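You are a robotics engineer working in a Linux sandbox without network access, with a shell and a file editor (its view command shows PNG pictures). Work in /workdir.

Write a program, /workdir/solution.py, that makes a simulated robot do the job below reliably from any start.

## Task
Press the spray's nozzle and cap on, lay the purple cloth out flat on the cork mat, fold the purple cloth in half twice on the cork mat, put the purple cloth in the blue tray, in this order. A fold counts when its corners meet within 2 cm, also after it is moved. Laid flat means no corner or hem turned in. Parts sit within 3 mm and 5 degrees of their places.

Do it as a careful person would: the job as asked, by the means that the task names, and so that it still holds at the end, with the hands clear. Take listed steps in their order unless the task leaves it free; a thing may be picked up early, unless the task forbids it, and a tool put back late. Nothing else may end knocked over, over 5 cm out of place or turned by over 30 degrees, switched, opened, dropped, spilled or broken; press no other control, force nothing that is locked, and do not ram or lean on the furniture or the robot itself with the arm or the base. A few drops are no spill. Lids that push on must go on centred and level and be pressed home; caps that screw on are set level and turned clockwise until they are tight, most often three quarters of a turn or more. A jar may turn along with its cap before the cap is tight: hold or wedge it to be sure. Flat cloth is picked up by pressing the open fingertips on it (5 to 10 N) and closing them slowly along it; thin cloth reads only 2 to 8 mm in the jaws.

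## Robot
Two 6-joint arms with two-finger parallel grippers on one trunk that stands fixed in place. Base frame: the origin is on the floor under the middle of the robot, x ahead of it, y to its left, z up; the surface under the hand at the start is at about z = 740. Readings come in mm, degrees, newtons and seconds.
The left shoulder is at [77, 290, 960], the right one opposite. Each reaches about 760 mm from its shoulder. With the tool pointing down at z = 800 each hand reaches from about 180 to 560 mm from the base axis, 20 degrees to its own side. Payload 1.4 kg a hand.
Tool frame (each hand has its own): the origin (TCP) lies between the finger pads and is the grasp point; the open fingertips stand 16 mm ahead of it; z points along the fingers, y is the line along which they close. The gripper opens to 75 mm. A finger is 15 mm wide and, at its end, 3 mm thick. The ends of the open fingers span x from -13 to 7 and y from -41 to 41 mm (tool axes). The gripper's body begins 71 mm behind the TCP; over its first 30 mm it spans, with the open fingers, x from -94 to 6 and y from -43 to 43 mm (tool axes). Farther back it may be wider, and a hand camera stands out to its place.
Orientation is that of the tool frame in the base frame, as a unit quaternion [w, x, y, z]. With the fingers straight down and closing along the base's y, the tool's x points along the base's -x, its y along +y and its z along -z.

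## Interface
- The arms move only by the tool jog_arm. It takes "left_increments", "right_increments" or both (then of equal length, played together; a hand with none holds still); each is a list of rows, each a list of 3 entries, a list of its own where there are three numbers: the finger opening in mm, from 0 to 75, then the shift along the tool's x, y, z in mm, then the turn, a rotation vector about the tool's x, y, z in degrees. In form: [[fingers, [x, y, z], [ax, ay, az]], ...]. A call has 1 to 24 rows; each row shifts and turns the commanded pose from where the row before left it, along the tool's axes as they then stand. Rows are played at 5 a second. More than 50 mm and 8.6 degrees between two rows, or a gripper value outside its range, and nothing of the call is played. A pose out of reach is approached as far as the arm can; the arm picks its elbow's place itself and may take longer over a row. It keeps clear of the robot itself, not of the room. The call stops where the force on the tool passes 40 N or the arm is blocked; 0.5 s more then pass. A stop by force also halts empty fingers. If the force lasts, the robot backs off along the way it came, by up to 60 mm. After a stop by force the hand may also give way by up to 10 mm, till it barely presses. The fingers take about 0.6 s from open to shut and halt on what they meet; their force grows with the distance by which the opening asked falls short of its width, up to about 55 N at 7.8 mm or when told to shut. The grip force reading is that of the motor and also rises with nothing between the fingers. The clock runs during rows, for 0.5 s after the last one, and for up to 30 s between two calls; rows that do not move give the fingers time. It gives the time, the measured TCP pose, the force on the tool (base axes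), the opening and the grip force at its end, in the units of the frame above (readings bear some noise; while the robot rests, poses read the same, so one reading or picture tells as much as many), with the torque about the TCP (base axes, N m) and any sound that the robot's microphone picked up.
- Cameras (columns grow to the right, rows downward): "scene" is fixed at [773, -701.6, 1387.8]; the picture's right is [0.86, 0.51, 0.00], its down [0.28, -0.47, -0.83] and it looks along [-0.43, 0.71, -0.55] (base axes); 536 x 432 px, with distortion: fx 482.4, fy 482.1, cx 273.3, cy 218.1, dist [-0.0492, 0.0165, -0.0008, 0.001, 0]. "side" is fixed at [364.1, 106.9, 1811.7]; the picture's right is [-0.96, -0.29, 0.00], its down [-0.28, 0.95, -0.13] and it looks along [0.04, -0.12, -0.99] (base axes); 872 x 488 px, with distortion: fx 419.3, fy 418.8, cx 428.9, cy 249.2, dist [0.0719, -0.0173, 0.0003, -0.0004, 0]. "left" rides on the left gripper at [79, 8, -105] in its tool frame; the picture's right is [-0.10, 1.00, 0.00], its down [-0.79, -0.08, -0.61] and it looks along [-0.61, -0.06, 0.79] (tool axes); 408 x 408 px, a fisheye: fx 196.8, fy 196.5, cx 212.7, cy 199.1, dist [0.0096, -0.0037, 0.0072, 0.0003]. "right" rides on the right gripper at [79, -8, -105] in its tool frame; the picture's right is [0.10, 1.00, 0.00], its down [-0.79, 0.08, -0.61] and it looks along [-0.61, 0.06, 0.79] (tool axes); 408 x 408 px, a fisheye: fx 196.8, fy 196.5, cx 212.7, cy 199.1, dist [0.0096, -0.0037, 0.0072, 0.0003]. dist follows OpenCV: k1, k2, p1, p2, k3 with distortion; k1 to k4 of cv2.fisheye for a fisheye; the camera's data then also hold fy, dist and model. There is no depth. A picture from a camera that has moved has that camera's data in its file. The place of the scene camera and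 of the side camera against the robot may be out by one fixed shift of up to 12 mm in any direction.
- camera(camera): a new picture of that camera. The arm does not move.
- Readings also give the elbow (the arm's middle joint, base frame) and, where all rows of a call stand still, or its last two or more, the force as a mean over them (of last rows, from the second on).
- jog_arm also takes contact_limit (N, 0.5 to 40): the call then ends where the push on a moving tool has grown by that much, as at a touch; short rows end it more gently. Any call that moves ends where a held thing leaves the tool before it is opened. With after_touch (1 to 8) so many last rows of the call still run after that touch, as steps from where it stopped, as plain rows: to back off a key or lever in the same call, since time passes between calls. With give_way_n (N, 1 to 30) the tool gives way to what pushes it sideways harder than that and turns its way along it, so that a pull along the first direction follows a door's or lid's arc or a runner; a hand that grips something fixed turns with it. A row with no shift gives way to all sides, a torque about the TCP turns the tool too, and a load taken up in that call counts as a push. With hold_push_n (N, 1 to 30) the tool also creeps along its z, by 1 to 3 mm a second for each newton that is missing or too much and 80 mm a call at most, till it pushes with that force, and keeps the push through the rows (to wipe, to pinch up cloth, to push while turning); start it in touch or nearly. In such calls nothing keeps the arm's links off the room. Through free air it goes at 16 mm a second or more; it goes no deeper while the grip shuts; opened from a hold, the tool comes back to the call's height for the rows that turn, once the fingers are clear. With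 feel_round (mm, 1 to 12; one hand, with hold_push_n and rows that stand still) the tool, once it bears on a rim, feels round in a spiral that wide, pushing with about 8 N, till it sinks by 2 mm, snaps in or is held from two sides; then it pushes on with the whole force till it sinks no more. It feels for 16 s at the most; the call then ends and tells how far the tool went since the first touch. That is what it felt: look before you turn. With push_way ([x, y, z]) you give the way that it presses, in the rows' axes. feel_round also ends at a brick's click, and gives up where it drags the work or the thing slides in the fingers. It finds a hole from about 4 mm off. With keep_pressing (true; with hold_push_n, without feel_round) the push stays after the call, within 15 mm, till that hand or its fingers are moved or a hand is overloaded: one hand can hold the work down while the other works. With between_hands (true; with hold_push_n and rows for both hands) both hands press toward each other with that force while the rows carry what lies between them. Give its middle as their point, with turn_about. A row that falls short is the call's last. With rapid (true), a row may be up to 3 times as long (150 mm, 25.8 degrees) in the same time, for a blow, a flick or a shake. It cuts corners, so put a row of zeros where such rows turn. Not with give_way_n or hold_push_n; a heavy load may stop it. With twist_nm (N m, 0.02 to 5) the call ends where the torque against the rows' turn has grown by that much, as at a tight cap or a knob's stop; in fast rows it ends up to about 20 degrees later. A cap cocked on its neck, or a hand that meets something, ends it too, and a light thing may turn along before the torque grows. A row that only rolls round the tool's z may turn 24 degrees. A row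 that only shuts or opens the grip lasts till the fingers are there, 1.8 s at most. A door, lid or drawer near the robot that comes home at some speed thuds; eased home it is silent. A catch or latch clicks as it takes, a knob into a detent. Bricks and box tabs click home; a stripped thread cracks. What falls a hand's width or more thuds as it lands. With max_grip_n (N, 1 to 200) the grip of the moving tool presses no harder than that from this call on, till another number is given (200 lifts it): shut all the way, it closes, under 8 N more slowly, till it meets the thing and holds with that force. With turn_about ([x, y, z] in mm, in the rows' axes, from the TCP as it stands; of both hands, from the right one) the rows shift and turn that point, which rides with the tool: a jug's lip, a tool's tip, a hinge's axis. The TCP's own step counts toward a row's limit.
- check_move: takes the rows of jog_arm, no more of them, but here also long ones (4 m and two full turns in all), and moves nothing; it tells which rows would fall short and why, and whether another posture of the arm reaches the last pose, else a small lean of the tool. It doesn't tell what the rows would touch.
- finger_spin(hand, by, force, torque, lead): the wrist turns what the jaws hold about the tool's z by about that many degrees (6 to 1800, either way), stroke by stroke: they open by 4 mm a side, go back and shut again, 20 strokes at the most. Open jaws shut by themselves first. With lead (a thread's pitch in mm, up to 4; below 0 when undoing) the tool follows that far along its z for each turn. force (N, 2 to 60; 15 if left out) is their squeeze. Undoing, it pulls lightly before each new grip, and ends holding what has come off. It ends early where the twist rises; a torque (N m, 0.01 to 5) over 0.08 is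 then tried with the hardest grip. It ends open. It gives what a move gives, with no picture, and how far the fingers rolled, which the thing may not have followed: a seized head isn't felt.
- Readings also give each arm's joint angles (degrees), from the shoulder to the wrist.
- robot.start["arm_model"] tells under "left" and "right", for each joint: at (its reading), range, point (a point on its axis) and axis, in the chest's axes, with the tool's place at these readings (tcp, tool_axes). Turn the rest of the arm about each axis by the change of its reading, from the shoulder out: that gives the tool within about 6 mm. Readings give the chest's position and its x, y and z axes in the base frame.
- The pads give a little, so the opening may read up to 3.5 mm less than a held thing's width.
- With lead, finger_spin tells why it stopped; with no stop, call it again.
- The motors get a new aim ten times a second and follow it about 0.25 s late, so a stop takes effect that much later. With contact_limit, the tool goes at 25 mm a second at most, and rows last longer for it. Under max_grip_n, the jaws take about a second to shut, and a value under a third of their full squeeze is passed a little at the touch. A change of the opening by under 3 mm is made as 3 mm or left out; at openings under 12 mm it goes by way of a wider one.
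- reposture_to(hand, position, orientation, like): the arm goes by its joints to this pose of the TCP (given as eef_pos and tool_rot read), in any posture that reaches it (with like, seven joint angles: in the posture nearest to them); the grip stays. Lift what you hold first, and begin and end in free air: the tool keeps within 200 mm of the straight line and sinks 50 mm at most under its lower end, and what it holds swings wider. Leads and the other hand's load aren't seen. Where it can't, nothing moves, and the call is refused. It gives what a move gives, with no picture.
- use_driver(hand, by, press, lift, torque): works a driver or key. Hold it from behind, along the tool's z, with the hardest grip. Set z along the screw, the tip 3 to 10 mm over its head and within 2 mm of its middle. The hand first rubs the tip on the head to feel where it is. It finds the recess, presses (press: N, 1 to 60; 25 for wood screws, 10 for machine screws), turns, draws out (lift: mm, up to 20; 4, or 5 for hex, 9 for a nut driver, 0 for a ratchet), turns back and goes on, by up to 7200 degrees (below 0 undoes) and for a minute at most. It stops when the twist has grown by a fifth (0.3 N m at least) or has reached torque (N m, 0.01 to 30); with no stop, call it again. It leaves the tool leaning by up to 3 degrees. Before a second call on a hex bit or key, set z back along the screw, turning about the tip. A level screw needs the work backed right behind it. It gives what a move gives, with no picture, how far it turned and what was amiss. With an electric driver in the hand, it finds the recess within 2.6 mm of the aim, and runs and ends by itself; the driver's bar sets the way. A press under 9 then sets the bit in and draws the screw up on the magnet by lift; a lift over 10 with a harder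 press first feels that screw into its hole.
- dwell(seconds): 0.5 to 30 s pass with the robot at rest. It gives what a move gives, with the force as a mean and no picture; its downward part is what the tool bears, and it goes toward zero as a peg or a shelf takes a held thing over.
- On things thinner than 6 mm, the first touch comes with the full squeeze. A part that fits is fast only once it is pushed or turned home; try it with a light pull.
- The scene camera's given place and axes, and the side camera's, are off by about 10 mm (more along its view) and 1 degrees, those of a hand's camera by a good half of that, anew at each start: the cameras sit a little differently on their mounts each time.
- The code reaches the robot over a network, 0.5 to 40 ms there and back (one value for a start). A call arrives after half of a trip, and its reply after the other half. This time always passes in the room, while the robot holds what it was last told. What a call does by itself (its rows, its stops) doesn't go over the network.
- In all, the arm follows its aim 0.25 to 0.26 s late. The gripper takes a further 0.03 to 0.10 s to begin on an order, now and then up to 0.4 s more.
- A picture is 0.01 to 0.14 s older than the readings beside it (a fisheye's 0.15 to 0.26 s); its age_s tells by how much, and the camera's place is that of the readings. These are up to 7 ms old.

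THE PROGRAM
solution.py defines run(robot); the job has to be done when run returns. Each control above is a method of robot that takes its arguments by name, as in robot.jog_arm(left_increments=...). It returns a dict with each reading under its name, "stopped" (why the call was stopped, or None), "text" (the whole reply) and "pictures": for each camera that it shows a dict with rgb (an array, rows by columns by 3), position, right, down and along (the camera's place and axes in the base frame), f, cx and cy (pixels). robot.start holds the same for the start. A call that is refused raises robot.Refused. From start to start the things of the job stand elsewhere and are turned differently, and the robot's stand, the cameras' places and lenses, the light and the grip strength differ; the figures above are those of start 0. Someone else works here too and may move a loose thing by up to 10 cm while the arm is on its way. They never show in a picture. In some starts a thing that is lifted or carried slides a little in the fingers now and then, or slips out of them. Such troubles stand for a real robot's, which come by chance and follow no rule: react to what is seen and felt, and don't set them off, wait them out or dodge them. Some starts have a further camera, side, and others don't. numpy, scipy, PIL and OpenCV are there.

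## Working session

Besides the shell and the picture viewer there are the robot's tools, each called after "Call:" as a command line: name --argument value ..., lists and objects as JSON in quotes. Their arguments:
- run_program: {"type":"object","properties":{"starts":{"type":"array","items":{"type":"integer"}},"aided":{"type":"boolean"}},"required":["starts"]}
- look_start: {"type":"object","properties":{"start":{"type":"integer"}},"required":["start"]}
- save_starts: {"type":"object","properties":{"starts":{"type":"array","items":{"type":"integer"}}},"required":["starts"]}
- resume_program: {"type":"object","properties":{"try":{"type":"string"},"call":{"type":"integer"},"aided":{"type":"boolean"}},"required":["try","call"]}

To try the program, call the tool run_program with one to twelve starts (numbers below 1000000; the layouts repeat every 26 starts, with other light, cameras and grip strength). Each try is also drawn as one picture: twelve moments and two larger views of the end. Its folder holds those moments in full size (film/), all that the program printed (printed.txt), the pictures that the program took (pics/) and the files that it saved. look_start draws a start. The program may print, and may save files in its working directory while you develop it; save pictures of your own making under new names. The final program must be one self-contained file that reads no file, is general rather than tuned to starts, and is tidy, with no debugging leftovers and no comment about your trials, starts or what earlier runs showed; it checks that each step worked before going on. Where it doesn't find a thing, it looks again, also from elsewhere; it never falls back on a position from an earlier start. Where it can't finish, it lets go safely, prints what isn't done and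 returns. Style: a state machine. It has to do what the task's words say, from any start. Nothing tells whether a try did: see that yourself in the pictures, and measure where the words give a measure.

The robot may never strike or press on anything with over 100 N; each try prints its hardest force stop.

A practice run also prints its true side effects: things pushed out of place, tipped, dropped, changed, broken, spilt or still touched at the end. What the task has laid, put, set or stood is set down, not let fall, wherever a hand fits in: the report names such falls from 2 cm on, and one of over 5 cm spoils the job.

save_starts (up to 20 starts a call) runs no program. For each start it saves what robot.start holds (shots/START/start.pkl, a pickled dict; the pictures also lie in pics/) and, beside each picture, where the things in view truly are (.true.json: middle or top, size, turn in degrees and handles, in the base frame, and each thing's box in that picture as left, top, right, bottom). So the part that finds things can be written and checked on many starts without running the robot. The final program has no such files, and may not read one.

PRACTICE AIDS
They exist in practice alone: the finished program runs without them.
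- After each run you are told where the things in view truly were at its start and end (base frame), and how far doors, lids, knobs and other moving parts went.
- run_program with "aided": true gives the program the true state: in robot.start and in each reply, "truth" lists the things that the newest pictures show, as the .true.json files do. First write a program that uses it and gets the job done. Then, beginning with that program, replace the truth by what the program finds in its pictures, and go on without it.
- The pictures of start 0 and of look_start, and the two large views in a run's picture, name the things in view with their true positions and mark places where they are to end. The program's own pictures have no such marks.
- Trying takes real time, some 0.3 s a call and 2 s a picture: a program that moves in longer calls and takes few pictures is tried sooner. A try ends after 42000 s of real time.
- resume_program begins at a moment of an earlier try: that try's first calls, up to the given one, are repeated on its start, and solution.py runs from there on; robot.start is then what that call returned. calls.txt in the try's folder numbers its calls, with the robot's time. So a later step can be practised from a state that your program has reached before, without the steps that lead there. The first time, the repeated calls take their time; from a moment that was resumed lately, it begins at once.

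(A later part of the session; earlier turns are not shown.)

```bash
cd /workdir && cat src/cloth.py
```

```text
# ---------------------------------------------------------------- handling the cloth

SHUT = 1.2


def outline_in(views, plan, z=MAT_Z + 2.0):
    """The outline of the largest patch of cloth that views show, or None."""
    round_brush = cv2.getStructuringElement(cv2.MORPH_ELLIPSE, (9, 9))
    patches = blobs(cv2.morphologyEx(cloth_map(views, plan, z).astype(np.uint8), cv2.MORPH_CLOSE, round_brush), 4000)
    return Outline(patches[0], plan, views) if patches else None


def survey(rig, aside=0.0):
    """The cloth's outline, seen from above by both hands' cameras, which follow it if it lies off the mat's middle."""
    centre = rig.mat.centre
    plan = TopMap(centre - [260.0, 400.0, 0.0], centre + [340.0, 520.0, 0.0])
    for otherwise in (150.0, -70.0, 0.0):
        poses = {arm: (vec(min(centre[0] - 90.0, 410.0), centre[1] + arm.kin.sign * 150.0 + aside, 1010.0),
                       tool_axes(aside / 6.0 - arm.kin.sign * 25.0, 22.0)) for arm in rig.arms}
        glide(rig, poses, {arm: [OPEN] for arm in rig.arms})
        found = outline_in([arm.look() for arm in rig.arms], plan)
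        better = otherwise if found is None else np.clip(found.centre[1] - centre[1], -70.0, 150.0)
        if found is not None and abs(better - aside) < 120.0:
            return found
        aside = better
    raise Failed("the cloth is not to be seen")


def pinch_postures(spots, weight, tilt=10.0):
    """Postures for the hands at spots, and their cost.

    A spot is a point for the fingertips, a direction that the jaws are to be near, and any further points to be reached."""
    costs = {arm: weight * np.abs(wrap(2.0 * (YAWS + 90.0 - heading(jaws)))) / 2.0 + 0.15 * np.abs(wrap(YAWS - outward(arm, tip)))
             + 0.7 * np.abs(TILTS - tilt) + np.maximum(TILTS - 30.0, 0.0) + sum(strain(arm, *tip_pose(point, POSTURES)) for point in further)
             for arm, (tip, jaws, *further) in spots.items()}
    return best_postures({arm: spot[0] for arm, spot in spots.items()}, dict.fromkeys(spots, POSTURES), costs, (0.0, 70.0))


def hover(rig, seen, tips, postures):
    """Bring the hands over spots of the cloth and check that it still lies as it was seen. Returns the hands' views."""
    goals = {arm: tip_pose(tips[arm] + UP * 115.0, postures[arm]) if arm in tips else home(arm)
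             for arm in rig.arms if arm not in holding(rig)}
    glide(rig, goals)
    rig.play({arm: path(arm.aimed, tip_pose(tips[arm] + UP * 70.0, postures[arm])) for arm in tips})
    views = {}
    for arm, tip in tips.items():
        view = views[arm] = arm.look()
        view.origin, view.axes = arm.model.camera(arm.q)
        near = (norm(seen.plan.xy - tip[:2]) < 70.0) & (ndimage.distance_transform_edt(seen.mask) > 8.0)
        missing = np.mean(seen.plan.of(view, bare(view.image), MAT_Z + 2.0)[near] > 0.5)
        log('   hover', arm.side, yt(postures[arm]), round(float(missing), 2))
        if missing > 0.15:
            raise Failed("the cloth is not where it was seen")
    return views


def press(arm, poses, push, grips=None, **options):
    """Play poses while the fingertips are pressed down."""
    return arm.play(poses, grips, hold_push_n=push, push_way=(arm.axes.T @ -UP).tolist(), max_grip_n=200.0, **options)


def stroke(rig, shifts, openings, push):
    """Hand by hand, press the fingertips down and move the fingers from one opening to another while the hand shifts."""
    wait, rows = 9, 7
    for arm, shift in shifts.items():
        poses = [None] * wait + [(arm.aimed[0] + shift * k / rows, arm.aimed[1]) for k in range(1, rows + 1)] + [None]
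        press(arm, poses, push, [openings[0]] * wait + list(np.linspace(*openings, rows + 1)[1:]))


def lower(rig, tips, postures, opening, height=12.0, rounds=1):
    """Bring the open fingertips to a height over spots, placed so that they land on them under a push."""
    goals = {arm: tip_pose(tips[arm] - 7.0 * at_height(postures[arm][:, 2], 0.0) + UP * height, postures[arm]) for arm in tips}
    rig.play({arm: path(arm.aimed, goals[arm], 15.0) + [None] for arm in tips}, dict.fromkeys(tips, [opening]))
    for _ in range(rounds):
        settle(rig, goals)


def pinch(rig, tips, postures, opening, shifts=None):
    """Pinch the cloth up at spots. A hand that gets nothing tries once more, pressing harder."""
    lower(rig, tips, postures, opening)
    stroke(rig, shifts or dict.fromkeys(tips, np.zeros(3)), (opening, SHUT), 7.0)
    log('   pinch', [(arm.side[0], (tip_of(arm.pose) - tips[arm]).round(1).tolist(), arm.width, arm.force[2]) for arm in tips])
    for arm in set(tips) - set(holding(rig)):
        rise(rig, [arm], UP * 12.0)
        lower(rig, {arm: at_height(tip_of(arm.pose), MAT_Z)}, postures, opening)
        stroke(rig, {arm: np.zeros(3)}, (opening, SHUT), 10.0)
        log('   repinch', arm.side, arm.width)
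    check_grip(rig, list(tips), opening)


def check_grip(rig, arms, opening):
    if set(holding(rig)) != set(arms):
        release(rig, arms, opening)
        raise Failed("the fingers did not get the cloth")


def settle(rig, goals):
    """Work off what the soft joints have left of a move."""
    fixes = {arm: (arm.aimed[0] + 0.85 * (point - arm.point), from_rotvec(0.7 * to_rotvec(axes @ arm.axes.T)) @ arm.aimed[1])
             for arm, (point, axes) in goals.items()}
    rig.play({arm: [fix, None] for arm, fix in fixes.items()})


def rise(rig, arms, by=UP * 70.0):
    rig.play({arm: path(arm.pose, (arm.point + by, arm.axes), 12.0) for arm in arms})


def release(rig, arms, opening=40.0):
    rig.play(dict.fromkeys(arms, [None] * 4), dict.fromkeys(arms, np.linspace(SHUT, opening, 5)[1:]))
    rise(rig, arms)


def holding(rig):
    return [arm for arm in rig.arms if arm.grip == SHUT and arm.width > 0.4]


def waypoints(stages, step=60.0):
    """Points at most a step apart on the straight ways between stages, without the first."""
    points = []
    for a, b in zip(stages, stages[1:]):
        count = int(np.ceil(max(np.abs(b - a).max(), 1.0) / step))
        points += [a + (b - a) * k / count for k in range(1, count + 1)]
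    return points


def carry(rig, ways, wishes, step=22.0):
    """Lead the cloth along ways, and check that it stays in the hands."""
    poses, cost = plan_carry({arm: arm.aimed for arm in ways}, ways, wishes, step)
    if cost > 1000.0:
        raise Failed("the hands cannot follow the way that the cloth has to go")
    stopped = rig.play(poses)
    if stopped or set(holding(rig)) != set(ways):
        raise Failed(f"the cloth was not carried all the way ({stopped or 'it left the fingers'})")


def work_place(rig):
    """Where the flat cloth's middle is to lie: all on the mat, and as handy as may be."""
    return rig.mat.centre + np.clip(vec(450.0, 0.0, MAT_Z) - rig.mat.centre, -16.0, 16.0)


def drape(rig, arm):
    """Let the cloth hang from one hand and draw it across the mat, so that its lowest corner trails."""
    tip, side = tip_of(arm.aimed), arm.kin.sign
    middle = vec(min(rig.mat.centre[0], 470.0), *rig.mat.centre[1:])
    way = waypoints([tip, at_height(tip, max(tip[2], MAT_Z + 120.0)), middle + vec(0.0, side * 290.0, 340.0),
                     middle + vec(0.0, side * -50.0, 40.0), middle + vec(0.0, side * -130.0, 16.0)])
    carry(rig, {arm: way}, {arm: [tool_axes(side * -45.0, 15.0)] * len(way)}, 26.0)
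    release(rig, [arm])


def fetch(rig, seen, corners, depth=24.0):
    """Take the first of some corners that a hand reaches well, and drape the cloth from it."""
    options = []
    for rank, corner in enumerate(corners):
        tip = corner.point + unit(corner.inward + unit(seen.centre - corner.point)) * depth
        for arm in rig.arms:
            postures, cost = pinch_postures({arm: (tip, np.cross(UP, corner.inward))}, 0.3)
            options.append((cost + 40.0 * rank + 60.0 * (arm is rig.right), arm, tip, postures))
    cost, arm, tip, postures = min(options, key=lambda option: option[0])
    if cost > 1000.0:
        raise Failed("the cloth is out of reach")
    hover(rig, seen, {arm: tip}, postures)
    pinch(rig, {arm: tip}, postures, 52.0)
    drape(rig, arm)


class Span:
    """Both hands holding the cloth. A stage is the middle between them, their line's turn from the y axis and their distance."""

    def __init__(self, rig):
        self.rig = rig
        self.first = self.stage()
        self.axes = {arm: rot(2, -self.first[3]) @ arm.axes for arm in rig.arms}

    def stage(self):
        left, right = (tip_of(arm.aimed) for arm in self.rig.arms)
        return np.r_[(left + right) / 2.0, wrap(heading(left - right) - 90.0), norm((left - right)[:2])]

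    def go(self, stages, step=22.0, lean=0.0):
        """Go through stages, leaning the hands about their line by the end."""
        scale = vec(1.0, 1.0, 1.0, 3.0, 1.0)
        way = [stage / scale for stage in waypoints([stage * scale for stage in [self.stage()] + stages])]
        leans = np.linspace(0.0, lean, len(way) + 1)[1:]
        ways = {arm: [w[:3] + arm.kin.sign * w[4] / 2.0 * along(90.0 + w[3]) for w in way] for arm in self.axes}
        wishes = {arm: [rot(2, w[3]) @ rot(1, -more) @ axes for w, more in zip(way, leans)] for arm, axes in self.axes.items()}
        carry(self.rig, ways, wishes, step)

    def tension(self):
        left, right = self.rig.arms
        return float((right.force - left.force) @ unit(left.point - right.point)) / 2.0

    def stretch(self, most):
        """Draw the hands apart till the cloth is taut. Returns their distance."""
        stage, slack = self.stage(), None
        for _ in range(20):
            if stage[4] > most:
                break
            step = 4.0 if slack is not None and self.tension() > slack + 1.0 else 8.0
            out = along(90.0 + stage[3]) * step / 2.0
            self.rig.play({arm: [(arm.aimed[0] + arm.kin.sign * out, arm.aimed[1]), None, None] for arm in self.axes}, exact=True)
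            stage = self.stage()
            slack = min(self.tension(), 1.5) if slack is None else slack
            if self.tension() > slack + 2.5:
                break
        log('   tension', round(self.tension(), 1), round(norm(tip_of(self.rig.left.pose) - tip_of(self.rig.right.pose))), round(stage[4]))
        return stage[4] + PAR['ease']


def hem_cost(seen, first, second):
    """How little the outline from one corner to another looks like a whole hem with clean corners."""
    chord = second.point - first.point
    stretch = seen.stretch(first.index, first.index + (second.index - first.index) % len(seen.points))
    bend = np.abs(np.cross(stretch - first.point, unit(chord))[:, 2]).max()
    length = 0.5 * max(SIDE - 6.0 - norm(chord), 0.0) + 1.5 * max(norm(chord) - SIDE - 6.0, 0.0)
    return length + 0.6 * bend + sum(0.3 * max(90.0 - c.angle, 0.0) + 0.6 * max(c.angle - 92.0, 0.0) for c in (first, second))


def grip_spot(corner, other, centre, depth):
    if PAR['jaws'] == 't':
        return corner.point + corner.inward * depth, np.cross(UP, corner.inward)
    hem = unit(other.point - corner.point)
    hem = max(corner.sides, key=lambda side: side @ hem)
    across = np.cross(UP, hem) * np.sign(np.cross(UP, hem) @ corner.inward)
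    if PAR['jaws'] == 'y':
        return corner.point + hem * (depth + 1.0) + across * 11.0, hem
    return corner.point + corner.inward * (depth - 8.0), corner.inward


def choose_grips(rig, seen, corners, last, depth):
    """The two corners to spread the cloth from, other than those held last: spots and postures for the hands."""
    pairs = [(hem_cost(seen, a, b) + 60.0 * all(any(norm((c.point - p)[:2]) < 65.0 for p in last) for c in (a, b)), a, b)
             for a in corners for b in corners if norm(a.point - b.point) > 150.0]
    options = []
    for unlike, *pair in sorted(pairs, key=lambda pair: pair[0])[:5]:
        for ends in (pair, pair[::-1]):
            turn = abs(wrap(heading(ends[0].point - ends[1].point) - 90.0))
            if turn < 115.0:
                spots = {arm: grip_spot(c, other, seen.centre, depth) for arm, c, other in zip(rig.arms, ends, ends[::-1])}
                postures, cost = pinch_postures(spots, PAR['jw'])
                options.append((unlike + 0.05 * (cost + turn) + 1000.0 * (cost > 1000.0), unlike,
                                {arm: spot[0] for arm, spot in spots.items()}, postures))
    cost, *best = min(options, key=lambda option: option[0], default=[1000.0])
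    return best if cost < 1000.0 else None


def spread(rig, seen, tips, postures, opening=44.0):
    """Hang the cloth taut between both hands and lay it on the mat, the held edge leading. Returns where that edge ends."""
    def gathered(arm, axes, line):
        return 0.5 * opening * abs(axes[:, 1] @ line) * line

    hover(rig, seen, tips, postures)
    line = unit(tips[rig.left] - tips[rig.right])
    pinch(rig, tips, postures, opening, {arm: -arm.kin.sign * gathered(arm, postures[arm], line) - UP for arm in tips})
    span, place = Span(rig), work_place(rig)
    first = span.first
    way = -np.sign((seen.centre - first[:3]) @ along(first[3]))
    end = place[0] + way * 112.0
    start = np.clip(end - way * 390.0, 240.0, 710.0)

    def stage(x, z):
        return vec(x, place[1], MAT_Z + z, 0.0, width)

    width = first[4]
    span.go([first + vec(0.0, 0.0, 110.0, 0.0, 0.0), stage(np.clip(first[0], 380.0, 500.0), 320.0)], 30.0)
    width = span.stretch(330.0)
    span.go([stage(start, 315.0)], 30.0)
    spy('hang')
    level = max(abs(end - start) - 275.0, 71.0)
    span.go([stage(start + way * 70.0, 240.0), stage(start + way * level, 240.0)] + [stage(end - way * back, z) for back, z in PAR['prof']])
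    level_postures, cost = best_postures({arm: tip_of(arm.aimed) for arm in tips}, dict.fromkeys(tips, POSTURES),
                                         {arm: angle_between(POSTURES, span.axes[arm]) + angle_between(POSTURES, arm.axes) for arm in tips})
    log('   laid', way, first[3], first[4], width, [(yt(span.axes[a]), yt(level_postures[a])) for a in tips])
    rig.play({arm: path(arm.aimed, tip_pose(tip_of(arm.aimed), level_postures[arm])) for arm in tips})
    spy('laid')
    shifts = {arm: arm.kin.sign * gathered(arm, arm.axes, along(90.0)) + way * gathered(arm, arm.axes, along(0.0)) for arm in tips}
    stroke(rig, shifts, (SHUT, opening), 4.0)
    ends = [tip_of(arm.pose) for arm in tips]
    rise(rig, rig.arms)
    return ends
```

```bash
cd /workdir && cat src/exp_base.py src/exp_job.py src/exp_fold3.py src/exp_edge.py src/dev.py
```

```text
import random
def tc(): return np.array([world(c) for c in T('cloth')['own_corners']])
def yt(A): return int(heading(-A[:,0])),int(round(np.degrees(np.arcsin(-A[2,0]))))
def spy(tag):
    if MATTRUE[0] is None or not globals().get('SPY'): return
    W[0].rig.look('scene').tag=tag; log('   spy',tag,[(int(norm(tc()-tip_of(a.pose)).argmin()),ints(min(tc()-tip_of(a.pose),key=norm)),a.width) for a in W[0].rig.arms],ints(tc()))
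LAST={}
import random
def LEAN():
    LAST['lean']=random.choice(globals().get('LEANS',[0.,25.])); return LAST['lean']
def before():
    if MATTRUE[0] is not None: LAST['before']=tc()
def px(plan,p): return tuple(np.int32(np.array(plan.xy.shape[:2])-1-(np.asarray(p)[:2]-plan.low))[::-1].tolist())
def save_top():
    im=LAST['im']; plan=LAST['plan']; c=LAST['c']
    u,v=px(plan,c); u=int(np.clip(u,240,im.shape[1]-240)); v=int(np.clip(v,220,im.shape[0]-220))
    out=im[v-220:v+220,u-240:u+240].copy()
    cv2.putText(out,LAST['text'],(5,432),0,.7,(0,255,255),2); cv2.imwrite(LAST['file'],out)
def mark(tips,unlike):
    for p in tips.values(): cv2.circle(LAST['im'],px(LAST['plan'],p),9,(0,255,0),2)
    LAST['text']+=f' u{unlike:.0f}'; save_top()
    if MATTRUE[0] is not None: log('   choose',round(unlike),[(int(norm(tc()-p).argmin()),int(norm(tc()-p).min())) for p in tips.values()])
def show(o,q,tag):
    plan=o.plan; view=o.views[0]
    im=np.clip(plan.of(view,view.image,745)[::-1,::-1,::-1]*190,0,255).astype(np.uint8).copy()
    for p in o.points[::4]: cv2.circle(im,px(plan,p),0,(0,255,255),-1)
    for k in o.corners: cv2.putText(im,str(int(k.angle)),px(plan,k.point-k.inward*16),0,.55,(255,255,255),1)
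    text=f'{tag} a{o.area:.2f}'
    log('   QUAD',tag,'area',round(o.area,3),'sides',q.sides,'gaps',q.gaps,'wob',round(q.wobble,1))
    if MATTRUE[0] is not None:
        C=tc(); t=T('cloth'); text+=f" o{t['lies_open']}"
        for i,p in enumerate(C):
            cv2.circle(im,px(plan,p),4,(0,0,255),-1);cv2.putText(im,f'{i}:{int(p[2]-743)}',px(plan,p+[-16,0,0]),0,.55,(0,0,255),1)
        log('   TRUE',tag,t['lies_open'],'top',t['top_z'],'sides',norm(C-np.roll(C,-1,0)).round(),'z',(C[:,2]-743).round())
        if tag=='fold1' and 'before' in LAST:
            B=LAST['before']; far=np.argsort(-B[:,0]); prs=[(i,min(far[2:],key=lambda j:abs(B[j,1]-B[i,1]))) for i in sorted(far[:2],key=lambda i:-B[i,1])]
            LAST['m1']=max(norm(C[i]-C[j]) for i,j in prs); LAST['prs']=prs; log('   MISS1',ints(prs),[ints(C[i]-C[j]) for i,j in prs])
            text+=' m'+str([int(norm(C[i]-C[j])) for i,j in prs])
        if tag in('fold2','tray') and 'prs' in LAST:
            (a,b),(c,d)=LAST['prs']; m=int(norm(C[:,None]-C).max())
            log('   MISS2',tag,'max',m,'first',[ints(C[i]-C[j]) for i,j in LAST['prs']],'second',[ints(C[i]-C[j]) for i,j in ((c,a),(d,b))])
            text+=f' m{m}'; LAST['m2']=m
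    LAST.update(im=im,plan=plan,text=text,c=o.centre,file=f'top_{NCALL[0]:04d}.png'); save_top()
    for v in o.views: v.tag='survey_'+tag
    closeups(q,tag)
PAR=dict(want1=0.,want2=0.,g3=0.,short=170.,long=30.,quarter=180.,skew=0.,taut=0,ease=-3.)
PROFS=dict(old=[(35.,30.),(0.,14.)],high=[(24.,75.),(7.,32.),(0.,12.)])
BASE=dict(jaws='t',jw=.3,depth=26.,open=44.,prof=PROFS['high'],ease=-3.)
PAR.update(BASE)
def draw(what,good=True):
    c=random.choice; v={}
    if not globals().get('DRAW'): return
    if what=='spread':
        PAR.update(BASE)
        if good:
            v=dict(c([dict(jaws='t',depth=26.,open=44.),dict(jaws='t',depth=20.,open=36.),dict(jaws='y',depth=24.,open=38.,jw=1.),dict(jaws='r',depth=26.,open=40.,jw=1.)]),p=c(['old','high','high']),ease=c([-8.,-3.]))
            PAR['prof']=PROFS[v['p']]
    if what=='fold1': v=dict(taut=c([0,-3.]),ease=-3.,want1=c([0.,4.]))
    if what=='fold2': v=dict(skew=c([0.,8.,16.]),want2=4.)
    PAR.update(v); log('DRAW',what,v)
def ints(a): return str(np.round(a).astype(int).tolist()).replace(' ','')
def truehalves(arm,way):
    if MATTRUE[0] is None: return ''
    d=tc()-tip_of(arm.pose); return ints(d@way)+ints(d@np.cross(way,UP))
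def rel(tag,arms,way,wish):
    if MATTRUE[0] is None or not globals().get('SPY'): return
    v=W[0].rig.look('scene'); v.tag=tag; d=tc()-at_height(np.mean([tip_of(a.pose) for a in arms],0),743)
    log('   ',tag,int(angle_between(arms[0].axes,wish)),'along',ints(d@way),'out',ints(d@np.cross(way,UP)),'z',ints(d[:,2]),'w',[a.width for a in arms])
def closeup(arm,point,yaw,tag):
    pts=at_height(point,787.)+45*np.stack([np.cos(np.radians(YAWS)),np.sin(np.radians(YAWS)),0*YAWS],-1)
    cost=np.abs(wrap(YAWS-yaw))+2*np.abs(TILTS-20)+strain(arm,pts,POSTURES,(0.,60.)); k=cost.argmin()
    if cost[k]>1000: return log('   no closeup')
    other=[a for a in arm.rig.arms if a is not arm][0]
    glide(arm.rig,{arm:(pts[k]+UP*70,POSTURES[k]),other:home(other)}); arm.move(pts[k],POSTURES[k]); v=arm.look(); v.tag='close_'+tag; arm.shift(UP*70)
def closeups(q,tag):
    rig=W[0].rig
    if not globals().get('CLOSE'): return
    if tag=='fold1' and q.sides.min()<175:
        closeup(rig.left,q.corners[(q.corners@vec(1,1,0)).argmax()],-120,tag); closeup(rig.right,q.corners[(q.corners@vec(1,-1,0)).argmax()],120,tag)
    if tag=='fold2' and q.sides.max()<190:
        closeup(rig.right,q.corners[(q.corners@vec(1,-1,0)).argmax()],120,tag)
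def next_variant():
    for i,v in enumerate(globals().get('VARIANTS',[])):
        try: os.mkdir(f'/tmp/var_{TAG}_{i}')
        except FileExistsError: continue
        PAR.update(v); log('VARIANT',v); return
def tag(v,t): v.tag=t
def tw(n): return world(T(n)['centre'])
def st(tag,*names):
    if MATTRUE[0] is None: return
    log('   ',tag,[(n,tw(n).round(1).tolist(),T(n).get('yaw'),T(n).get('tilt')) for n in names if any(n in k for k in W[0].truth)])
def misalign(arm,held,bottle):
    if MATTRUE[0] is None: return
    believed=arm.point+arm.axes@held.centre-bottle.centre; true=tw(held.name)-tw('bottle')+UP*13.5
    e=true-believed; a=unit(np.cross(arm.axes[:,1],UP))
    log('   MISALIGN ahead',round(e@a,1),'side',round(e@arm.axes[:,1],1),'z',round(e[2],1),yt(arm.axes))
def print(*a): log('PRINT',*a)
def experiment(w,rig,extra):
    G=globals()
    if rig is None: job=Job(w); w.rig=job.rig; name='calibrate'
    else: job,name=extra
    name=(rig and G.get('FORCE')) or name
    state=getattr(job,name); next_variant()
    if not hasattr(job.rig,'tray'): job.rig.tray=None
    if rig is not None: job.recheck=job.look_at_cloth if job.rig.tray else job.locate_tray
    for a in job.rig.arms: a.__dict__.setdefault('empty',SHUT)
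    if G.get('SHUTS') and rig is None:
        for i in range(99):
            try: os.mkdir(f'/tmp/var_{TAG}_s{i}'); G['SHUT']=SHUTS[i%len(SHUTS)]; log('SHUT',SHUT); break
            except FileExistsError: pass
    if not hasattr(job,'seen'):
        job.seen=survey(job.rig) if not job.loose and name!='look_at_cloth' else None
    now=lambda: getattr(job.rig,'reply',{'t':0})['t']
    try:
        while state and state.__name__ not in STOP and now()<G.get('TMAX',400):
            log('STATE',state.__name__,now())
            try: state=state()
            except (Failed,w.Refused) as e:
                log('FAILED',e); state=None if G.get('NOREC') else job.recover
            if state and state.__name__=='find_parts' and G.get('NOSPRAY'):
                job.loose=[]; job.rig.posts={'bottle':Bottle(tw('bottle')-UP*13.5).post}; state=job.locate_tray
            if state and state.__name__=='finish' and G.get('LOOP'): log('DONE',now()); job.visits={}; state=job.start_over('again',job.open_square)
            if state and G.get('LOOP') and MATTRUE[0] is not None:
                if state.__name__=='fold_second' and LAST.get('m1',0)>20: state=job.start_over('miss1',job.open_strip)
                if state.__name__=='stow_cloth' and LAST.get('m2',0)>32: state=job.start_over('miss2',job.open_square)
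            if state and state.__name__ in CHECK: checkpoint(state.__name__,(job,state.__name__))
    except GiveUp as e: job.stand_down(e)
    log('END',now(),job.visits)

PAR.update(dips=(1.3,2.2,2.6),pushes=(7.,9.,9.),curl=18.,curl_h=8.,nearest=235.,far=450.,overs=(5.,4.,4.),hx=(18.,),fall=((40.,20.),(22.,35.),(40.,20.)),insets=(14.,18.),depths=(31.,25.),
  lead_in=[[(.02,20.,2.,5.)],[(.12,45.,10.,25.)],[(.24,62.,22.,40.)]],
  arc2=[[(.27,70.,10.,40.),(.03,30.,0.,-10.)],[(.5,112.,4.,45.),(.36,105.,4.,-10.)],[(.66,92.,3.,45.),(.56,100.,3.,-15.)],[(.76,68.,2.,45.),(.7,80.,2.,-20.)],
        [(.9,34.,0.,45.),(.88,46.,0.,-20.)],[(1.,14.,0.,45.),(1.,28.,0.,-20.)]])
def at_corner(hold, e=None):
    if MATTRUE[0] is None: return ''
    C = tc(); e = hold.corner if e is None else e
    d = np.column_stack([(C - e) @ hold.way, (C - e) @ hold.side, C[:, 2] - e[2]]); return ' '.join(f'{i}:{ints(d[i])}' for i in range(4) if norm(d[i]) < 80)
def ytl(A):
    L=np.degrees(np.arcsin(A[2,1])); return yt(A)+(int(round(L)),)
def lying(tag, holds, pic=True):
    if MATTRUE[0] is None: return log('   ',tag,*[ytl(a.axes) for a in holds])
    W[0].rig.look('scene').tag = tag
    for a in holds:
        if pic and globals().get('HANDS'): a.glimpse().tag = tag
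    log('   ', tag, *[f'{a.side[0]} w{a.width} {ytl(a.axes)} ' + at_corner(h) for a, h in holds.items()])
def held(tag, holds):
    if MATTRUE[0] is None: return log('   ',tag,*[ytl(a.axes) for a in holds],round(gap(*[balls(a,*a.pose) for a in W[0].rig.arms])) if W[0] else '')
    W[0].rig.look('scene').tag = tag
    log('   ', tag, *[f'{a.side[0]} w{a.width} {ytl(a.axes)} ' + at_corner(h, tip_of(a.pose)) for a, h in holds.items()])
def draw(*a): pass
PAR.update(inset=30.,curl=30.,depth2=25.,
  arc2=[[(.02,2.,22.,0.,0.),(.14,20.,80.,10.,5.),(.42,50.,135.,20.,15.)],[(.72,70.,145.,25.,25.),(.92,88.,130.,25.,25.)],[(1.,92.,108.,25.,25.)],[(1.02,55.,92.,30.,15.),(1.01,22.,62.,40.,5.)],[(1.,6.,34.,45.,0.),(1.,0.,14.,45.,0.)]])
def both(tag, arm, hold, goal):
    if MATTRUE[0] is None: return log('   ',tag,ytl(arm.axes))
    W[0].rig.look('scene').tag = tag
    log('   ', tag, f'w{arm.width}', ytl(arm.axes), at_corner(hold, tip_of(arm.pose)), '|', at_corner(goal))
PAR.update(k=1.,t2=0.,lean=45.,dips=(1.3,2.4),pushes=(7.,11.))

def fold_first(self):
    rig, quad = self.rig, Quad(self.seen)
    for far in (0, 1):
        holds = {arm: Hold(quad, along(-90.0 * arm.kin.sign), along(180.), PAR['ins']) if far else Hold(quad, along(0.), along(-90.0 * arm.kin.sign), PAR['ins']) for arm in rig.arms}
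        for h in holds.values(): h.DEPTH = PAR['dep']
        take(rig, self.seen, holds, 1)
        rise(rig, rig.arms, UP * 8.)
        let_fall(rig, {a: -h.way for a, h in holds.items()}, 30., 0.)
        lying('curled', holds, False)
Job.fold_first = fold_first
import types,pickle,os,io,builtins,traceback
np.set_printoptions(precision=1,suppress=True,linewidth=160)
_log=open('dev.txt','w')
NCALL=[0];CALLS=[]
def log(*a):
    builtins.print(f'[{NCALL[0]}]',*[np.round(x,2) if isinstance(x,float) else x for x in a],file=_log,flush=True)
class Wrap:
    def __init__(s,robot): s.r=robot;s.start=robot.start;s.Refused=robot.Refused;s.truth={};s.note(robot.start);s.pics=[];s.rig=None
    def note(s,r):
        for t in r.get('truth') or []:
            if 'centre' in t or t['name'] not in s.truth: s.truth[t['name']]=t
    def __getattr__(s,n):
        def f(**k):
            r=getattr(s.r,n)(**k);NCALL[0]+=1;s.note(r)
            if n!='camera': CALLS.append((NCALL[0],n,k,{a:b for a,b in r.items() if a not in('pictures','truth','text')}))
            if r.get('stopped'): log('STOP',n,r['stopped'])
            for l in r.get('text','').split('\n'):
                if l and not l.startswith(('t:','left_','right_','chest','left joints','right joints','stopped in row','stops so far','hardest press')) and n!='camera': log('TEXT',l[:300])
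            return r
        return f
SHOTS=[]
_View=View
class View(_View):
    def __init__(s,p):
        super().__init__(p); s.pic=p; s.n=NCALL[0]; s.tag=''
        w=W[0]
        if w is not None:
            s.truth=dict(w.truth)
            if w.rig is not None and w.rig.mat is not None: s.arms={a.side:(a.pose,a.width,a.q,a.model.camera_mount()) for a in w.rig.arms}
        SHOTS.append(s)
        if len(SHOTS)>12: SHOTS[-12]=types.SimpleNamespace(**{k:v for k,v in SHOTS[-12].__dict__.items() if k!='image' and (k!='pic' or SHOTS[-12].tag or globals().get('ALLSHOTS'))})
W=[None]
def dump():
    rig=W[0].rig
    pickle.dump(({a:b for a,b in W[0].start.items() if a not in('pictures','truth','text')},CALLS),open('calls.pkl','wb'))
    pickle.dump(dict(mat=(rig.mat.centre,rig.mat.axes) if rig and rig.mat else None,shots=[{k:v for k,v in s.__dict__.items() if k in('pic','n','tag','truth','arms','origin','axes','mount')} for s in SHOTS if s.tag or globals().get('ALLSHOTS')]),open('shots.pkl','wb'))
def T(name):
    return [t for n,t in W[0].truth.items() if name in n][0]
def world(p):
    m=W[0].rig.mat
    return m.centre+(np.array(p,float)-MATTRUE[0])@m.axes.T
MATTRUE=[None]
class _P(pickle.Pickler):
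    def persistent_id(s,o): return 'robot' if o is W[0] else None
    def reducer_override(s,o):
        if isinstance(o,type) and globals().get(o.__name__) is o and o.__name__ in MINE: return _cls,(o.__name__,)
        return NotImplemented
def _cls(n): return globals()[n]
def _enc(o,seen):
    if o is W[0]: return ('@robot',)
    if isinstance(o,type): return ('@cls',o.__name__)
    if type(o).__name__ in MINE:
        if id(o) in seen: return ('@ref',id(o))
        seen.add(id(o)); return ('@obj',type(o).__name__,id(o),_enc({k:v for k,v in o.__dict__.items() if k not in('reply','pic','truth','seen','arms0','recheck')},seen))
    if isinstance(o,dict): return ('@dict',[(_enc(k,seen),_enc(v,seen)) for k,v in o.items()])
    if isinstance(o,list): return [_enc(v,seen) for v in o]
    if isinstance(o,tuple): return ('@tup',[_enc(v,seen) for v in o])
    return o
def _dec(o,seen):
    if isinstance(o,list): return [_dec(v,seen) for v in o]
    if isinstance(o,tuple):
        if o[0]=='@robot': return W[0]
        if o[0]=='@cls': return globals()[o[1]]
        if o[0]=='@ref': return seen[o[1]]
        if o[0]=='@tup': return tuple(_dec(v,seen) for v in o[1])
        if o[0]=='@dict': return {_dec(k,seen):_dec(v,seen) for k,v in o[1]}
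        x=seen[o[2]]=object.__new__(globals()[o[1]]);x.__dict__.update(_dec(o[3],seen));return x
    return o
class _Mine:
    def __contains__(s,n): return isinstance(globals().get(n),type) and getattr(globals()[n],'__module__','')==Rig.__module__ and n!='Wrap'
MINE=_Mine()
def checkpoint(name,extra=None):
    rig=W[0].rig
    rig.left.play([None])
    W[0].truth['@last']={k:v for k,v in LAST.items() if k in('prs','before')}
    pickle.dump((_enc((rig,extra),set()),NCALL[0],MATTRUE[0],W[0].truth),open(f'ck_{rig.reply["t"]:.1f}.pkl','wb'))
    log('CHECKPOINT',name,'t',rig.reply['t'],'call',NCALL[0])
def begin(robot):
    W[0]=w=Wrap(robot)
    if robot.start['t']>0:
        import glob
        fs=sorted(glob.glob(f'/workdir/runs/*/ck_{robot.start["t"]:.1f}.pkl'))
        for f in fs[::-1]:
            st,NCALL[0],MATTRUE[0],tr=pickle.load(open(f,'rb'))
            rig,extra=_dec(st,{})
            if norm(rig.right.kin.forward(rig.right.q)[0]-robot.start['right_eef_pos'])<1.5: break
        else: raise SystemExit('no checkpoint '+str(fs))
        w.truth={**tr,**w.truth};LAST.update(tr.get('@last',{}));w.rig=rig;[a.resync(False) for a in rig.arms];rig.reply=robot.start
        return rig,extra
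    if 'cork mat' in w.truth: MATTRUE[0]=np.array(w.truth['cork mat']['top'])
    return None,None
def run(robot):
    rig,extra=begin(robot)
    try: experiment(W[0],rig,extra)
    except Exception:
        log(traceback.format_exc()); builtins.print('EXC',traceback.format_exc()[-100:])
    finally: dump()
```

```bash
cd /workdir && cat src/arm.py src/plan.py && grep -n "^def \|^class \|    def " src/kin.py src/view.py src/calib.py src/clothsee.py
```

```text
# ---------------------------------------------------------------- arms

class Failed(Exception):
    """A step did not work; the message says what was seen or felt."""


class GiveUp(Exception):
    """The job cannot be finished; the message says why."""


def path(start, end, step=30.0, turn=7.0):
    """Evenly spaced poses on the straight way from one pose to another, without the first."""
    spin = to_rotvec(start[1].T @ end[1])
    count = int(np.ceil(max(1.0, norm(end[0] - start[0]) / step, norm(spin) / turn)))
    return [(start[0] + (end[0] - start[0]) * k / count, start[1] @ from_rotvec(spin * k / count))
            for k in range(1, count + 1)]


class Arm:
    """One arm. Its point and axes are the true pose of the tool, as far as the model knows it."""

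    LINK_GIVE = vec(0.04, 0.04, 0.05, 0.5, 0.7, 0.7)
    MOTOR_GIVE = vec(0.15, 0.125, 0.125, 1.8, 2.2, 2.5)

    def __init__(self, rig, side, start):
        self.rig, self.side = rig, side
        self.kin = Kinematics(start["arm_model"][side], start["chest position"])
        self.read(start)
        camera = View(start["pictures"][side])
        point, axes = self.aim = self.kin.forward(self.q)
        self.model = TrueArm(self.kin, (axes.T @ (camera.origin - point), axes.T @ camera.axes))
        self.grip = min(self.width, OPEN)
        self.held, self.unloaded = None, []

    def read(self, reply):
        angles = np.delete(np.array(reply[self.side + "_joint angles"], float), 2)
        self.q = self.kin.inverse(np.array(reply[self.side + "_eef_pos"], float), self.kin.forward(angles)[1])
        if np.abs(self.q - angles).max() > 1.0:
            self.q = angles
        self.width = reply[self.side + "_grip_width"]
        self.force = np.array(reply.get(self.side + "_mean force") or reply[self.side + "_ft_force"], float)

    @property
    def pose(self):
        return self.model.tool(self.q)

    @property
    def point(self):
        return self.pose[0]

    @property
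    def axes(self):
        return self.pose[1]

    @property
    def aimed(self):
        """The true pose that the motors are told to hold."""
        return self.model.tool(self.kin.inverse(*self.aim))

    def resync(self, lost, exact=False):
        """Keep the notion of the commanded pose near the measured one: stops and limits change it."""
        point, axes = self.kin.forward(self.q)
        miss, turn = point - self.aim[0], to_rotvec(self.aim[1].T @ axes)
        share = 1.0 if lost else 0.0 if exact else 1.0 if norm(miss) > 20.0 or norm(turn) > 6.0 else 0.15
        self.aim = self.aim[0] + share * miss, self.aim[1] @ from_rotvec(share * turn)

    def margin(self, point, axes):
        return self.kin.margin(self.model.joints(point, axes))

    def rows(self, poses, grips):
        """Rows that take the commanded pose through true poses, and the commanded pose after each."""
        rows, aims = [], [self.aim]
        for pose, grip in zip(poses, grips):
            point, axes = aims[-1]
            goal = aims[-1] if pose is None else self.kin.forward(self.model.joints(*pose))
            shift, turn = axes.T @ (goal[0] - point), to_rotvec(axes.T @ goal[1])
            shift, turn = shift / max(1.0, norm(shift) / 49.0), turn / max(1.0, norm(turn) / 8.5)
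            rows.append([float(np.clip(grip, 0.0, OPEN)), shift.tolist(), turn.tolist()])
            aims.append((point + axes @ shift, axes @ from_rotvec(turn)))
        return rows, aims[1:]

    def play(self, poses, grips=None, **options):
        return self.rig.play({self: poses}, None if grips is None else {self: grips}, **options)

    def move(self, point, axes=None, step=30.0, grip=None, **options):
        start = self.aimed
        poses = path(start, (np.asarray(point, float), start[1] if axes is None else axes), step)
        return self.play(poses, None if grip is None else [grip] * len(poses), **options)

    def shift(self, by, **options):
        return self.move(self.aimed[0] + by, **options)

    def sink(self, goal, axes, most=3.0, step=2.5, onward=False):
        """Go straight down to a point in short steps, or till the push passes most (N), gives way or something snaps.

        Under a push the soft joints would swing the tool aside, so the command leads against that.
        It starts in free air unless it goes onward from a touch. Returns the push, the height and whether it snapped."""
        self.unloaded = self.unloaded if onward else []
        point, push, peak, snapped = self.point, 3.0 * onward, 0.0, False
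        for _ in range(70):
            give = vec(0.0, 0.0, -np.clip(point[2] - goal[2], 0.5, step), 0.0, 0.0, 0.0)
            if push:
                give = self.kin.deflection(self.q, self.LINK_GIVE + self.MOTOR_GIVE)
                give *= -min(3.0, 4.0 / give[2])
            lean = to_rotvec(axes @ self.axes.T) - self.kin.deflection(self.q, self.LINK_GIVE)[3:] * push
            lean *= 0.25 * (norm(lean) > 1.5)
            aside = at_height(goal - point, 0.0) * (0.8 if push else 0.45)
            aimed = self.aimed
            stopped = self.play([(aimed[0] + give[:3] + aside, from_rotvec(give[3:] + lean) @ aimed[1]), None, None], exact=True)
            recent = self.unloaded[-8:] or [self.force[2]]
            push = self.force[2] - np.median(recent)
            if push < np.clip(np.ptp(recent) + 1.5, 3.0, 6.0):
                self.unloaded.append(self.force[2])
                push = 0.0
            point = self.point + self.kin.deflection(self.q, self.LINK_GIVE)[:3] * push
            peak, snapped = max(peak, push), "snap" in str(self.rig.reply.get("heard"))
            log('      sink', round(push, 1), point - goal, self.force, snapped)
            if snapped or stopped or push > most or peak > max(push + 6.0, 9.0) or point[2] < goal[2] + 0.4:
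                break
            if push and norm((point - goal)[:2]) > 7.0:
                break
        return push, point[2], snapped

    def fingers(self, opening, rows=1, **options):
        openings = np.linspace(min(self.width, OPEN), opening, rows + 1)[1:]
        return self.play([None] * rows, openings, **options)

    def glimpse(self):
        """The hand camera's view, placed by the arm's model alone: best for seeing things against the hand."""
        self.play([None] * 2)
        view = View(self.rig.picture(self.side))
        view.origin, view.axes = self.model.camera(self.q)
        return view

    def look(self):
        """The hand camera's view, placed by the mat. A view from a new posture also refines the model."""
        view = self.glimpse()
        if all(np.abs(pose[0] - self.q).max() > 5.0 for pose in self.model.poses):
            self.model.learn(view, self.q, self.width, self.rig.mat)
        view.origin, view.axes = self.model.camera(self.q)
        self.rig.mat.locate(view, (0.25, 1.5))
        return view


class Rig:
    """The robot: both arms and the fixed cameras."""

    def __init__(self, robot):
        self.robot = robot
        self.left, self.right = self.arms = [Arm(self, side, robot.start) for side in ("left", "right")]
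        self.fixed = {name: None for name in ("scene", "side") if name in robot.start["pictures"]}
        self.mat = self.tray = None
        self.posts = {}

    def picture(self, name):
        return self.robot.camera(camera=name)["pictures"][name]

    def look(self, name):
        """A fixed camera's view, placed by the mat the first time that it shows the mat well."""
        view = View(self.picture(name))
        if self.fixed[name] is not None:
            view.origin, view.axes = self.fixed[name]
        elif self.mat.locate(view, (1.0, 15.0)) is not None:
            self.fixed[name] = view.origin, view.axes
        view.placed = self.fixed[name] is not None
        return view

    def play(self, poses, grips=None, exact=False, **options):
        """Play poses (None: stay) and openings for one arm or both. Returns why it stopped, if it did."""
        grips = grips or {}
        count = max(len(p) for p in poses.values())
        plans = {}
        for arm, way in poses.items():
            openings = list(grips.get(arm, [arm.grip]))
            plans[arm] = arm.rows(list(way) + [None] * (count - len(way)), openings + openings[-1:] * count)
        for first in range(0, count, 24):
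            rows = {arm.side + "_increments": plan[0][first:first + 24] for arm, plan in plans.items()}
            self.reply = self.robot.jog_arm(**rows, **options)
            for arm in self.arms:
                arm.read(self.reply)
            for arm, (played, aims) in plans.items():
                last = min(first + 24, count) - 1
                arm.grip, arm.aim = played[last][0], aims[last]
                arm.resync(bool(self.reply["stopped"]) or "hold_push_n" in options, exact)
            if self.reply["stopped"]:
                return self.reply["stopped"]
        return None


# ---------------------------------------------------------------- choosing postures

PAD = vec(2.0, 0.0, 16.0)
HAND_BALLS = np.array([[-14, 20, -25, 14], [-40, 22, -55, 20], [-76, 34, -90, 22], [-20, 34, -90, 22],
                       [-26, 72, -118, 18], [-66, 58, -118, 18]], float)
HAND_BALLS = np.vstack([HAND_BALLS, HAND_BALLS * [1, -1, 1, 1],
                        [[-44, 0, -150, 48], [-52, 0, -200, 64], [40, 0, -135, 14], [80, 0, -104, 22]]])
BALL_RADII = np.concatenate([HAND_BALLS[:, 3], [40.0, 36.0, 36.0, 36.0, 50.0, 62.0]])
CHEST_X, CHEST_TOP = 165.0, 960.0
# Room round the mat that is not the job's (low and high corner): wall, parts board, repair stand, leaflet.
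KEEP_OUT = np.array([[[-900, 480, 0], [900, 900, 2000]], [[-85, -500, 0], [135, -328, 757]],
                     [[-85, -900, 0], [135, -500, 782]], [[162, -900, 0], [360, -353, 1005]]], float)
YAWS, TILTS = (grid.ravel() for grid in np.meshgrid(np.arange(-180.0, 180.0, 7.5), np.arange(-20.0, 76.0, 5.0)))
POSTURES = tool_axes(YAWS, TILTS)
EASINGS = np.array([from_rotvec([x, y, 0.0]) @ rot(2, z) for x in range(-70, 71, 10) for y in range(-70, 71, 10)
                    for z in (-90, -65, -45, -30, -15, 0, 15, 30, 45, 65, 90) if np.hypot(x, y) < 75.0])


def angle_between(a, b):
    return np.degrees(np.arccos(np.clip(((a * b).sum((-1, -2)) - 1.0) / 2.0, -1.0, 1.0)))


def lowest_tip(axes):
    """How far the fingertips reach below the TCP."""
    return -axes[..., 2, 2] * 16.0 + np.maximum(-axes[..., 2, 0] * 7.0, axes[..., 2, 0] * 13.0)


def tip_pose(tip, axes, pad=PAD):
    """The pose that puts a spot of the pads over a point and the fingertips' lowest corner at its height."""
    point = tip - axes @ pad
    point[..., 2] = tip[..., 2] + lowest_tip(axes)
    return point, axes


def tip_of(pose):
    return at_height(pose[0] + pose[1] @ PAD, pose[0][2] - lowest_tip(pose[1]))


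def balls(arm, point, axes):
    """Centres of balls that cover the hand and the forearm."""
    _, elbow, wrist, hand = arm.kin.chain(arm.kin.inverse(point, axes))[:4]
    links = [elbow + (wrist - elbow) * share for share in (0.0, 0.25, 0.5, 0.75, 1.0)] + [(wrist + hand) / 2]
    return np.concatenate([point[..., None, :] + HAND_BALLS[:, :3] @ np.swapaxes(axes, -1, -2), np.stack(links, -2)], -2)


def gap(first, second):
    """The least distance between two sets of balls."""
    squares = (first ** 2).sum(-1)[..., None] + (second ** 2).sum(-1)[..., None, :] - 2.0 * first @ np.swapaxes(second, -1, -2)
    return (np.sqrt(np.abs(squares)) - BALL_RADII[:, None] - BALL_RADII).min((-1, -2))


def headroom(centres, rig, posts=None):
    """The least distance of balls from the bench, the chest, the room kept out of, the tray's rim and upright posts."""
    x, y, z = np.moveaxis(centres, -1, 0)
    chest = np.hypot(np.maximum(x - CHEST_X, 0.0), np.maximum(z - CHEST_TOP, 0.0))
    room = np.minimum(z - TABLE_Z, chest)
    local = np.concatenate([rig.mat.local(centres), z[..., None]], -1)
    for low, high in KEEP_OUT:
        room = np.minimum(room, norm(np.maximum(np.maximum(low - local, local - high), 0.0)))
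    if rig.tray is not None:
        beside = np.abs(np.abs(rig.tray.local(centres)).max(-1) - Tray.HALF)
        room = np.minimum(room, np.hypot(np.maximum(beside - 3.0, 0.0), np.maximum(z - Tray.RIM, 0.0)))
    for place, radius, top in (rig.posts if posts is None else posts).values():
        beside = np.maximum(norm(centres[..., :2] - place[:2]) - radius, 0.0)
        room = np.minimum(room, np.hypot(beside, np.maximum(z - top, 0.0)))
    return (room - BALL_RADII).min(-1)


def strain(arm, point, axes, lifts=(0.0,), spare=3.0, posts=None):
    """A cost for what poses lack of reach and room, also when lifted; 1000 or more if they cannot be taken."""
    cost = 0.0
    for lift in lifts:
        margin = arm.margin(point + UP * lift, axes)
        room = headroom(balls(arm, point + UP * lift, axes), arm.rig, posts)
        cost = cost + 1000.0 * (margin < spare) + 4.0 * np.maximum(8.0 - margin, 0.0)
        cost = cost + 1000.0 * (room < 2.0) + 2.0 * np.maximum(12.0 - room, 0.0)
    return cost


def best_postures(tips, options, costs, lifts=(0.0,)):
    """The cheapest of each arm's options for its fingertips' spot that keep the arms apart, and the cost of them all."""
    arms = list(tips)
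    costs = [costs[arm] + strain(arm, *tip_pose(tips[arm], options[arm]), lifts) for arm in arms]
    order = [np.argsort(cost)[:150] for cost in costs]
    if len(arms) == 1:
        return {arms[0]: options[arms[0]][order[0][0]]}, costs[0].min()
    first, second = (balls(arm, *tip_pose(tips[arm], options[arm][best])) for arm, best in zip(arms, order))
    apart = gap(first[:, None], second[None])
    total = costs[0][order[0]][:, None] + costs[1][order[1]] + 1000.0 * (apart < 30.0) + 4.0 * np.maximum(60.0 - apart, 0.0)
    picks = np.unravel_index(total.argmin(), total.shape)
    return {arm: options[arm][best[pick]] for arm, best, pick in zip(arms, order, picks)}, total.min()


def home(arm):
    """A pose at the arm's own side, clear of the work."""
    return vec(300.0, 290.0 * arm.kin.sign, 1030.0), tool_axes(0.0, 5.0)


def joint_ways(ends, step=35.0):
    """Poses for each arm between two sets of joint angles, in equal numbers of rows, kept from dipping to the bench."""
    for count in range(1, 200):
        ways = {arm: arm.model.tool(a + (b - a) * np.linspace(0, 1, count + 1)[:, None]) for arm, (a, b) in ends.items()}
        if all(norm(np.diff(points, axis=0)).max() < step and angle_between(axes[1:], axes[:-1]).max() < 7.5
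               for points, axes in ways.values()):
            break
    for points, _ in ways.values():
        points[:, 2] = np.maximum(points[:, 2], min(points[0, 2], points[-1, 2], MAT_Z + 110.0))
    return ways


def glide(rig, goals, grips=None):
    """Move hands through free air by their joints, by the shortest route that keeps them clear."""
    now = {arm: arm.kin.inverse(*arm.aim) for arm in rig.arms}
    end = {arm: arm.model.joints(*goals[arm]) if arm in goals else now[arm] for arm in rig.arms}
    rest = {arm: arm.model.joints(*home(arm)) for arm in rig.arms}
    stops = {arm: [(now[arm], now[arm]), (end[arm], end[arm]), (now[arm], end[arm])]
             + [(rest[arm], rest[arm]), (rest[arm], end[arm]), (now[arm], rest[arm])] * (arm in goals) for arm in rig.arms}
    routes = [[now, end]] + [[now, *({rig.left: a, rig.right: b} for a, b in zip(left, right)), end]
                             for left in stops[rig.left] for right in stops[rig.right]]
    best = None
    for route in sorted(routes, key=lambda r: sum(max(np.abs(a[arm] - b[arm]).max() for arm in a) for a, b in zip(r, r[1:]))):
        legs = [joint_ways({arm: (a[arm], b[arm]) for arm in a}) for a, b in zip(route, route[1:])
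                if any(a[arm] is not b[arm] for arm in a)]
        if not legs:
            return None
        ways = {arm: [np.concatenate([leg[arm][k][1:] for leg in legs]) for k in (0, 1)] for arm in rig.arms}
        covers = [balls(arm, *ways[arm]) for arm in rig.arms]
        room = np.min([gap(*covers) - 35.0] + [headroom(cover, rig) for arm, cover in zip(rig.arms, covers) if arm in goals], 0)
        lack = min(15.0, room[0], room[-1]) - 1.0 - room.min()
        if best is None or lack < best[0]:
            best = lack, ways
        if lack <= 0.0:
            break
    if best[0] > 15.0:
        raise Failed("there is no clear way for the arms")
    return rig.play({arm: list(zip(*best[1][arm])) for arm in goals}, grips)


def plan_carry(starts, ways, wishes, step=22.0):
    """Poses that lead fingertips along ways together, each hand as near as it can be to the axes wished for, and their cost."""
    last, poses, worst = starts, {arm: [] for arm in ways}, 0.0
    for k in range(len(next(iter(ways.values())))):
        tips = {arm: way[k] for arm, way in ways.items()}
        options = {arm: EASINGS @ wishes[arm][k] for arm in ways}
        costs = {arm: angle_between(EASINGS, np.eye(3)) + angle_between(options[arm], last[arm][1]) ** 2 / 60.0 for arm in ways}
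        postures, cost = best_postures(tips, options, costs)
        goals, worst = {arm: tip_pose(tips[arm], postures[arm]) for arm in ways}, max(worst, cost)
        count = max(len(path(last[arm], goals[arm], step)) for arm in ways)
        for arm in ways:
            start, spin = tip_of(last[arm]), to_rotvec(last[arm][1].T @ postures[arm])
            poses[arm] += [tip_pose(start + (tips[arm] - start) * share, last[arm][1] @ from_rotvec(spin * share))
                           for share in np.arange(1, count + 1) / count]
        last = goals
    return poses, worst
src/kin.py:15:def vec(*values):
src/kin.py:19:def norm(v):
src/kin.py:23:def unit(v):
src/kin.py:27:def wrap(degrees):
src/kin.py:31:def rot(axis, degrees):
src/kin.py:43:def from_rotvec(degrees):
src/kin.py:47:def to_rotvec(matrix):
src/kin.py:51:def apply(matrix, v):
src/kin.py:55:def heading(v):
src/kin.py:59:def along(degrees):
src/kin.py:64:def at_height(point, z):
src/kin.py:68:def tool_axes(yaw, tilt, lean=0.0):
src/kin.py:73:class Kinematics:
src/kin.py:79:    def __init__(self, model, chest):
src/kin.py:84:    def chain(self, q):
src/kin.py:96:    def forward(self, q):
src/kin.py:99:    def inverse(self, point, axes):
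src/kin.py:116:    def margin(self, q):
src/kin.py:121:    def deflection(self, q, softness):
src/kin.py:128:    def load(self, q):
src/view.py:4:class View:
src/view.py:7:    def __init__(self, picture):
src/view.py:17:    def pixels(self, local):
src/view.py:35:    def local_rays(self, pixels):
src/view.py:51:    def project(self, points):
src/view.py:54:    def shows(self, pixels):
src/view.py:59:    def rays(self, pixels):
src/view.py:62:    def on_plane(self, pixels, z):
src/view.py:66:    def sample(self, image, points, fill=0):
src/calib.py:10:def balanced(rgb):
src/calib.py:19:def blobs(mask, smallest):
src/calib.py:26:def outline(mask, image, reach=4.0):
src/calib.py:36:def crossing(profile, reach=4.0):
src/calib.py:43:def mat_edges(view):
src/calib.py:57:class Mat:
src/calib.py:60:    def __init__(self, centre, yaw):
src/calib.py:65:    def find(cls, views):
src/calib.py:73:        def misfit(x):
src/calib.py:82:    def local(self, points):
src/calib.py:85:    def ground(self, point):
src/calib.py:88:    def near(self, point):
src/calib.py:92:    def edge_misfit(self, rays, origin, axes):
src/calib.py:103:    def locate(self, view, spread):
src/calib.py:112:        def misfit(x, rays):
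src/calib.py:130:def finger_tips(view, expected):
src/calib.py:153:class TrueArm:
src/calib.py:162:    def __init__(self, kinematics, mount):
src/calib.py:167:    def _give(self, q, x):
src/calib.py:170:    def tool(self, q, x=None):
src/calib.py:176:    def joints(self, point, axes):
src/calib.py:182:    def camera_mount(self, x=None):
src/calib.py:186:    def camera(self, q, x=None):
src/calib.py:191:    def tip_points(self, width, x=None):
src/calib.py:197:    def learn(self, view, q, width, mat):
src/calib.py:209:    def fit(self):
src/calib.py:212:        def misfit(scaled):
src/clothsee.py:8:def purple(image):
src/clothsee.py:14:def bare(image):
src/clothsee.py:19:class TopMap:
src/clothsee.py:22:    def __init__(self, low, high):
src/clothsee.py:27:    def of(self, view, image, z):
src/clothsee.py:31:def cloth_map(views, plan, z=MAT_Z + 2.0):
src/clothsee.py:37:class Outline:
src/clothsee.py:40:    def __init__(self, mask, plan, views):
src/clothsee.py:56:    def turning(self, reach):
src/clothsee.py:60:    def stretch(self, first, last):
src/clothsee.py:64:class Corner:
src/clothsee.py:67:    def __init__(self, outline, index):
src/clothsee.py:76:class Quad:
src/clothsee.py:79:    def __init__(self, outline):
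src/clothsee.py:101:def reach_of(view, point, way, aside):
src/clothsee.py:111:class Tray:
src/clothsee.py:116:    def __init__(self, centre, yaw):
src/clothsee.py:120:    def find(cls, views, mat):
src/clothsee.py:135:    def local(self, points):
```

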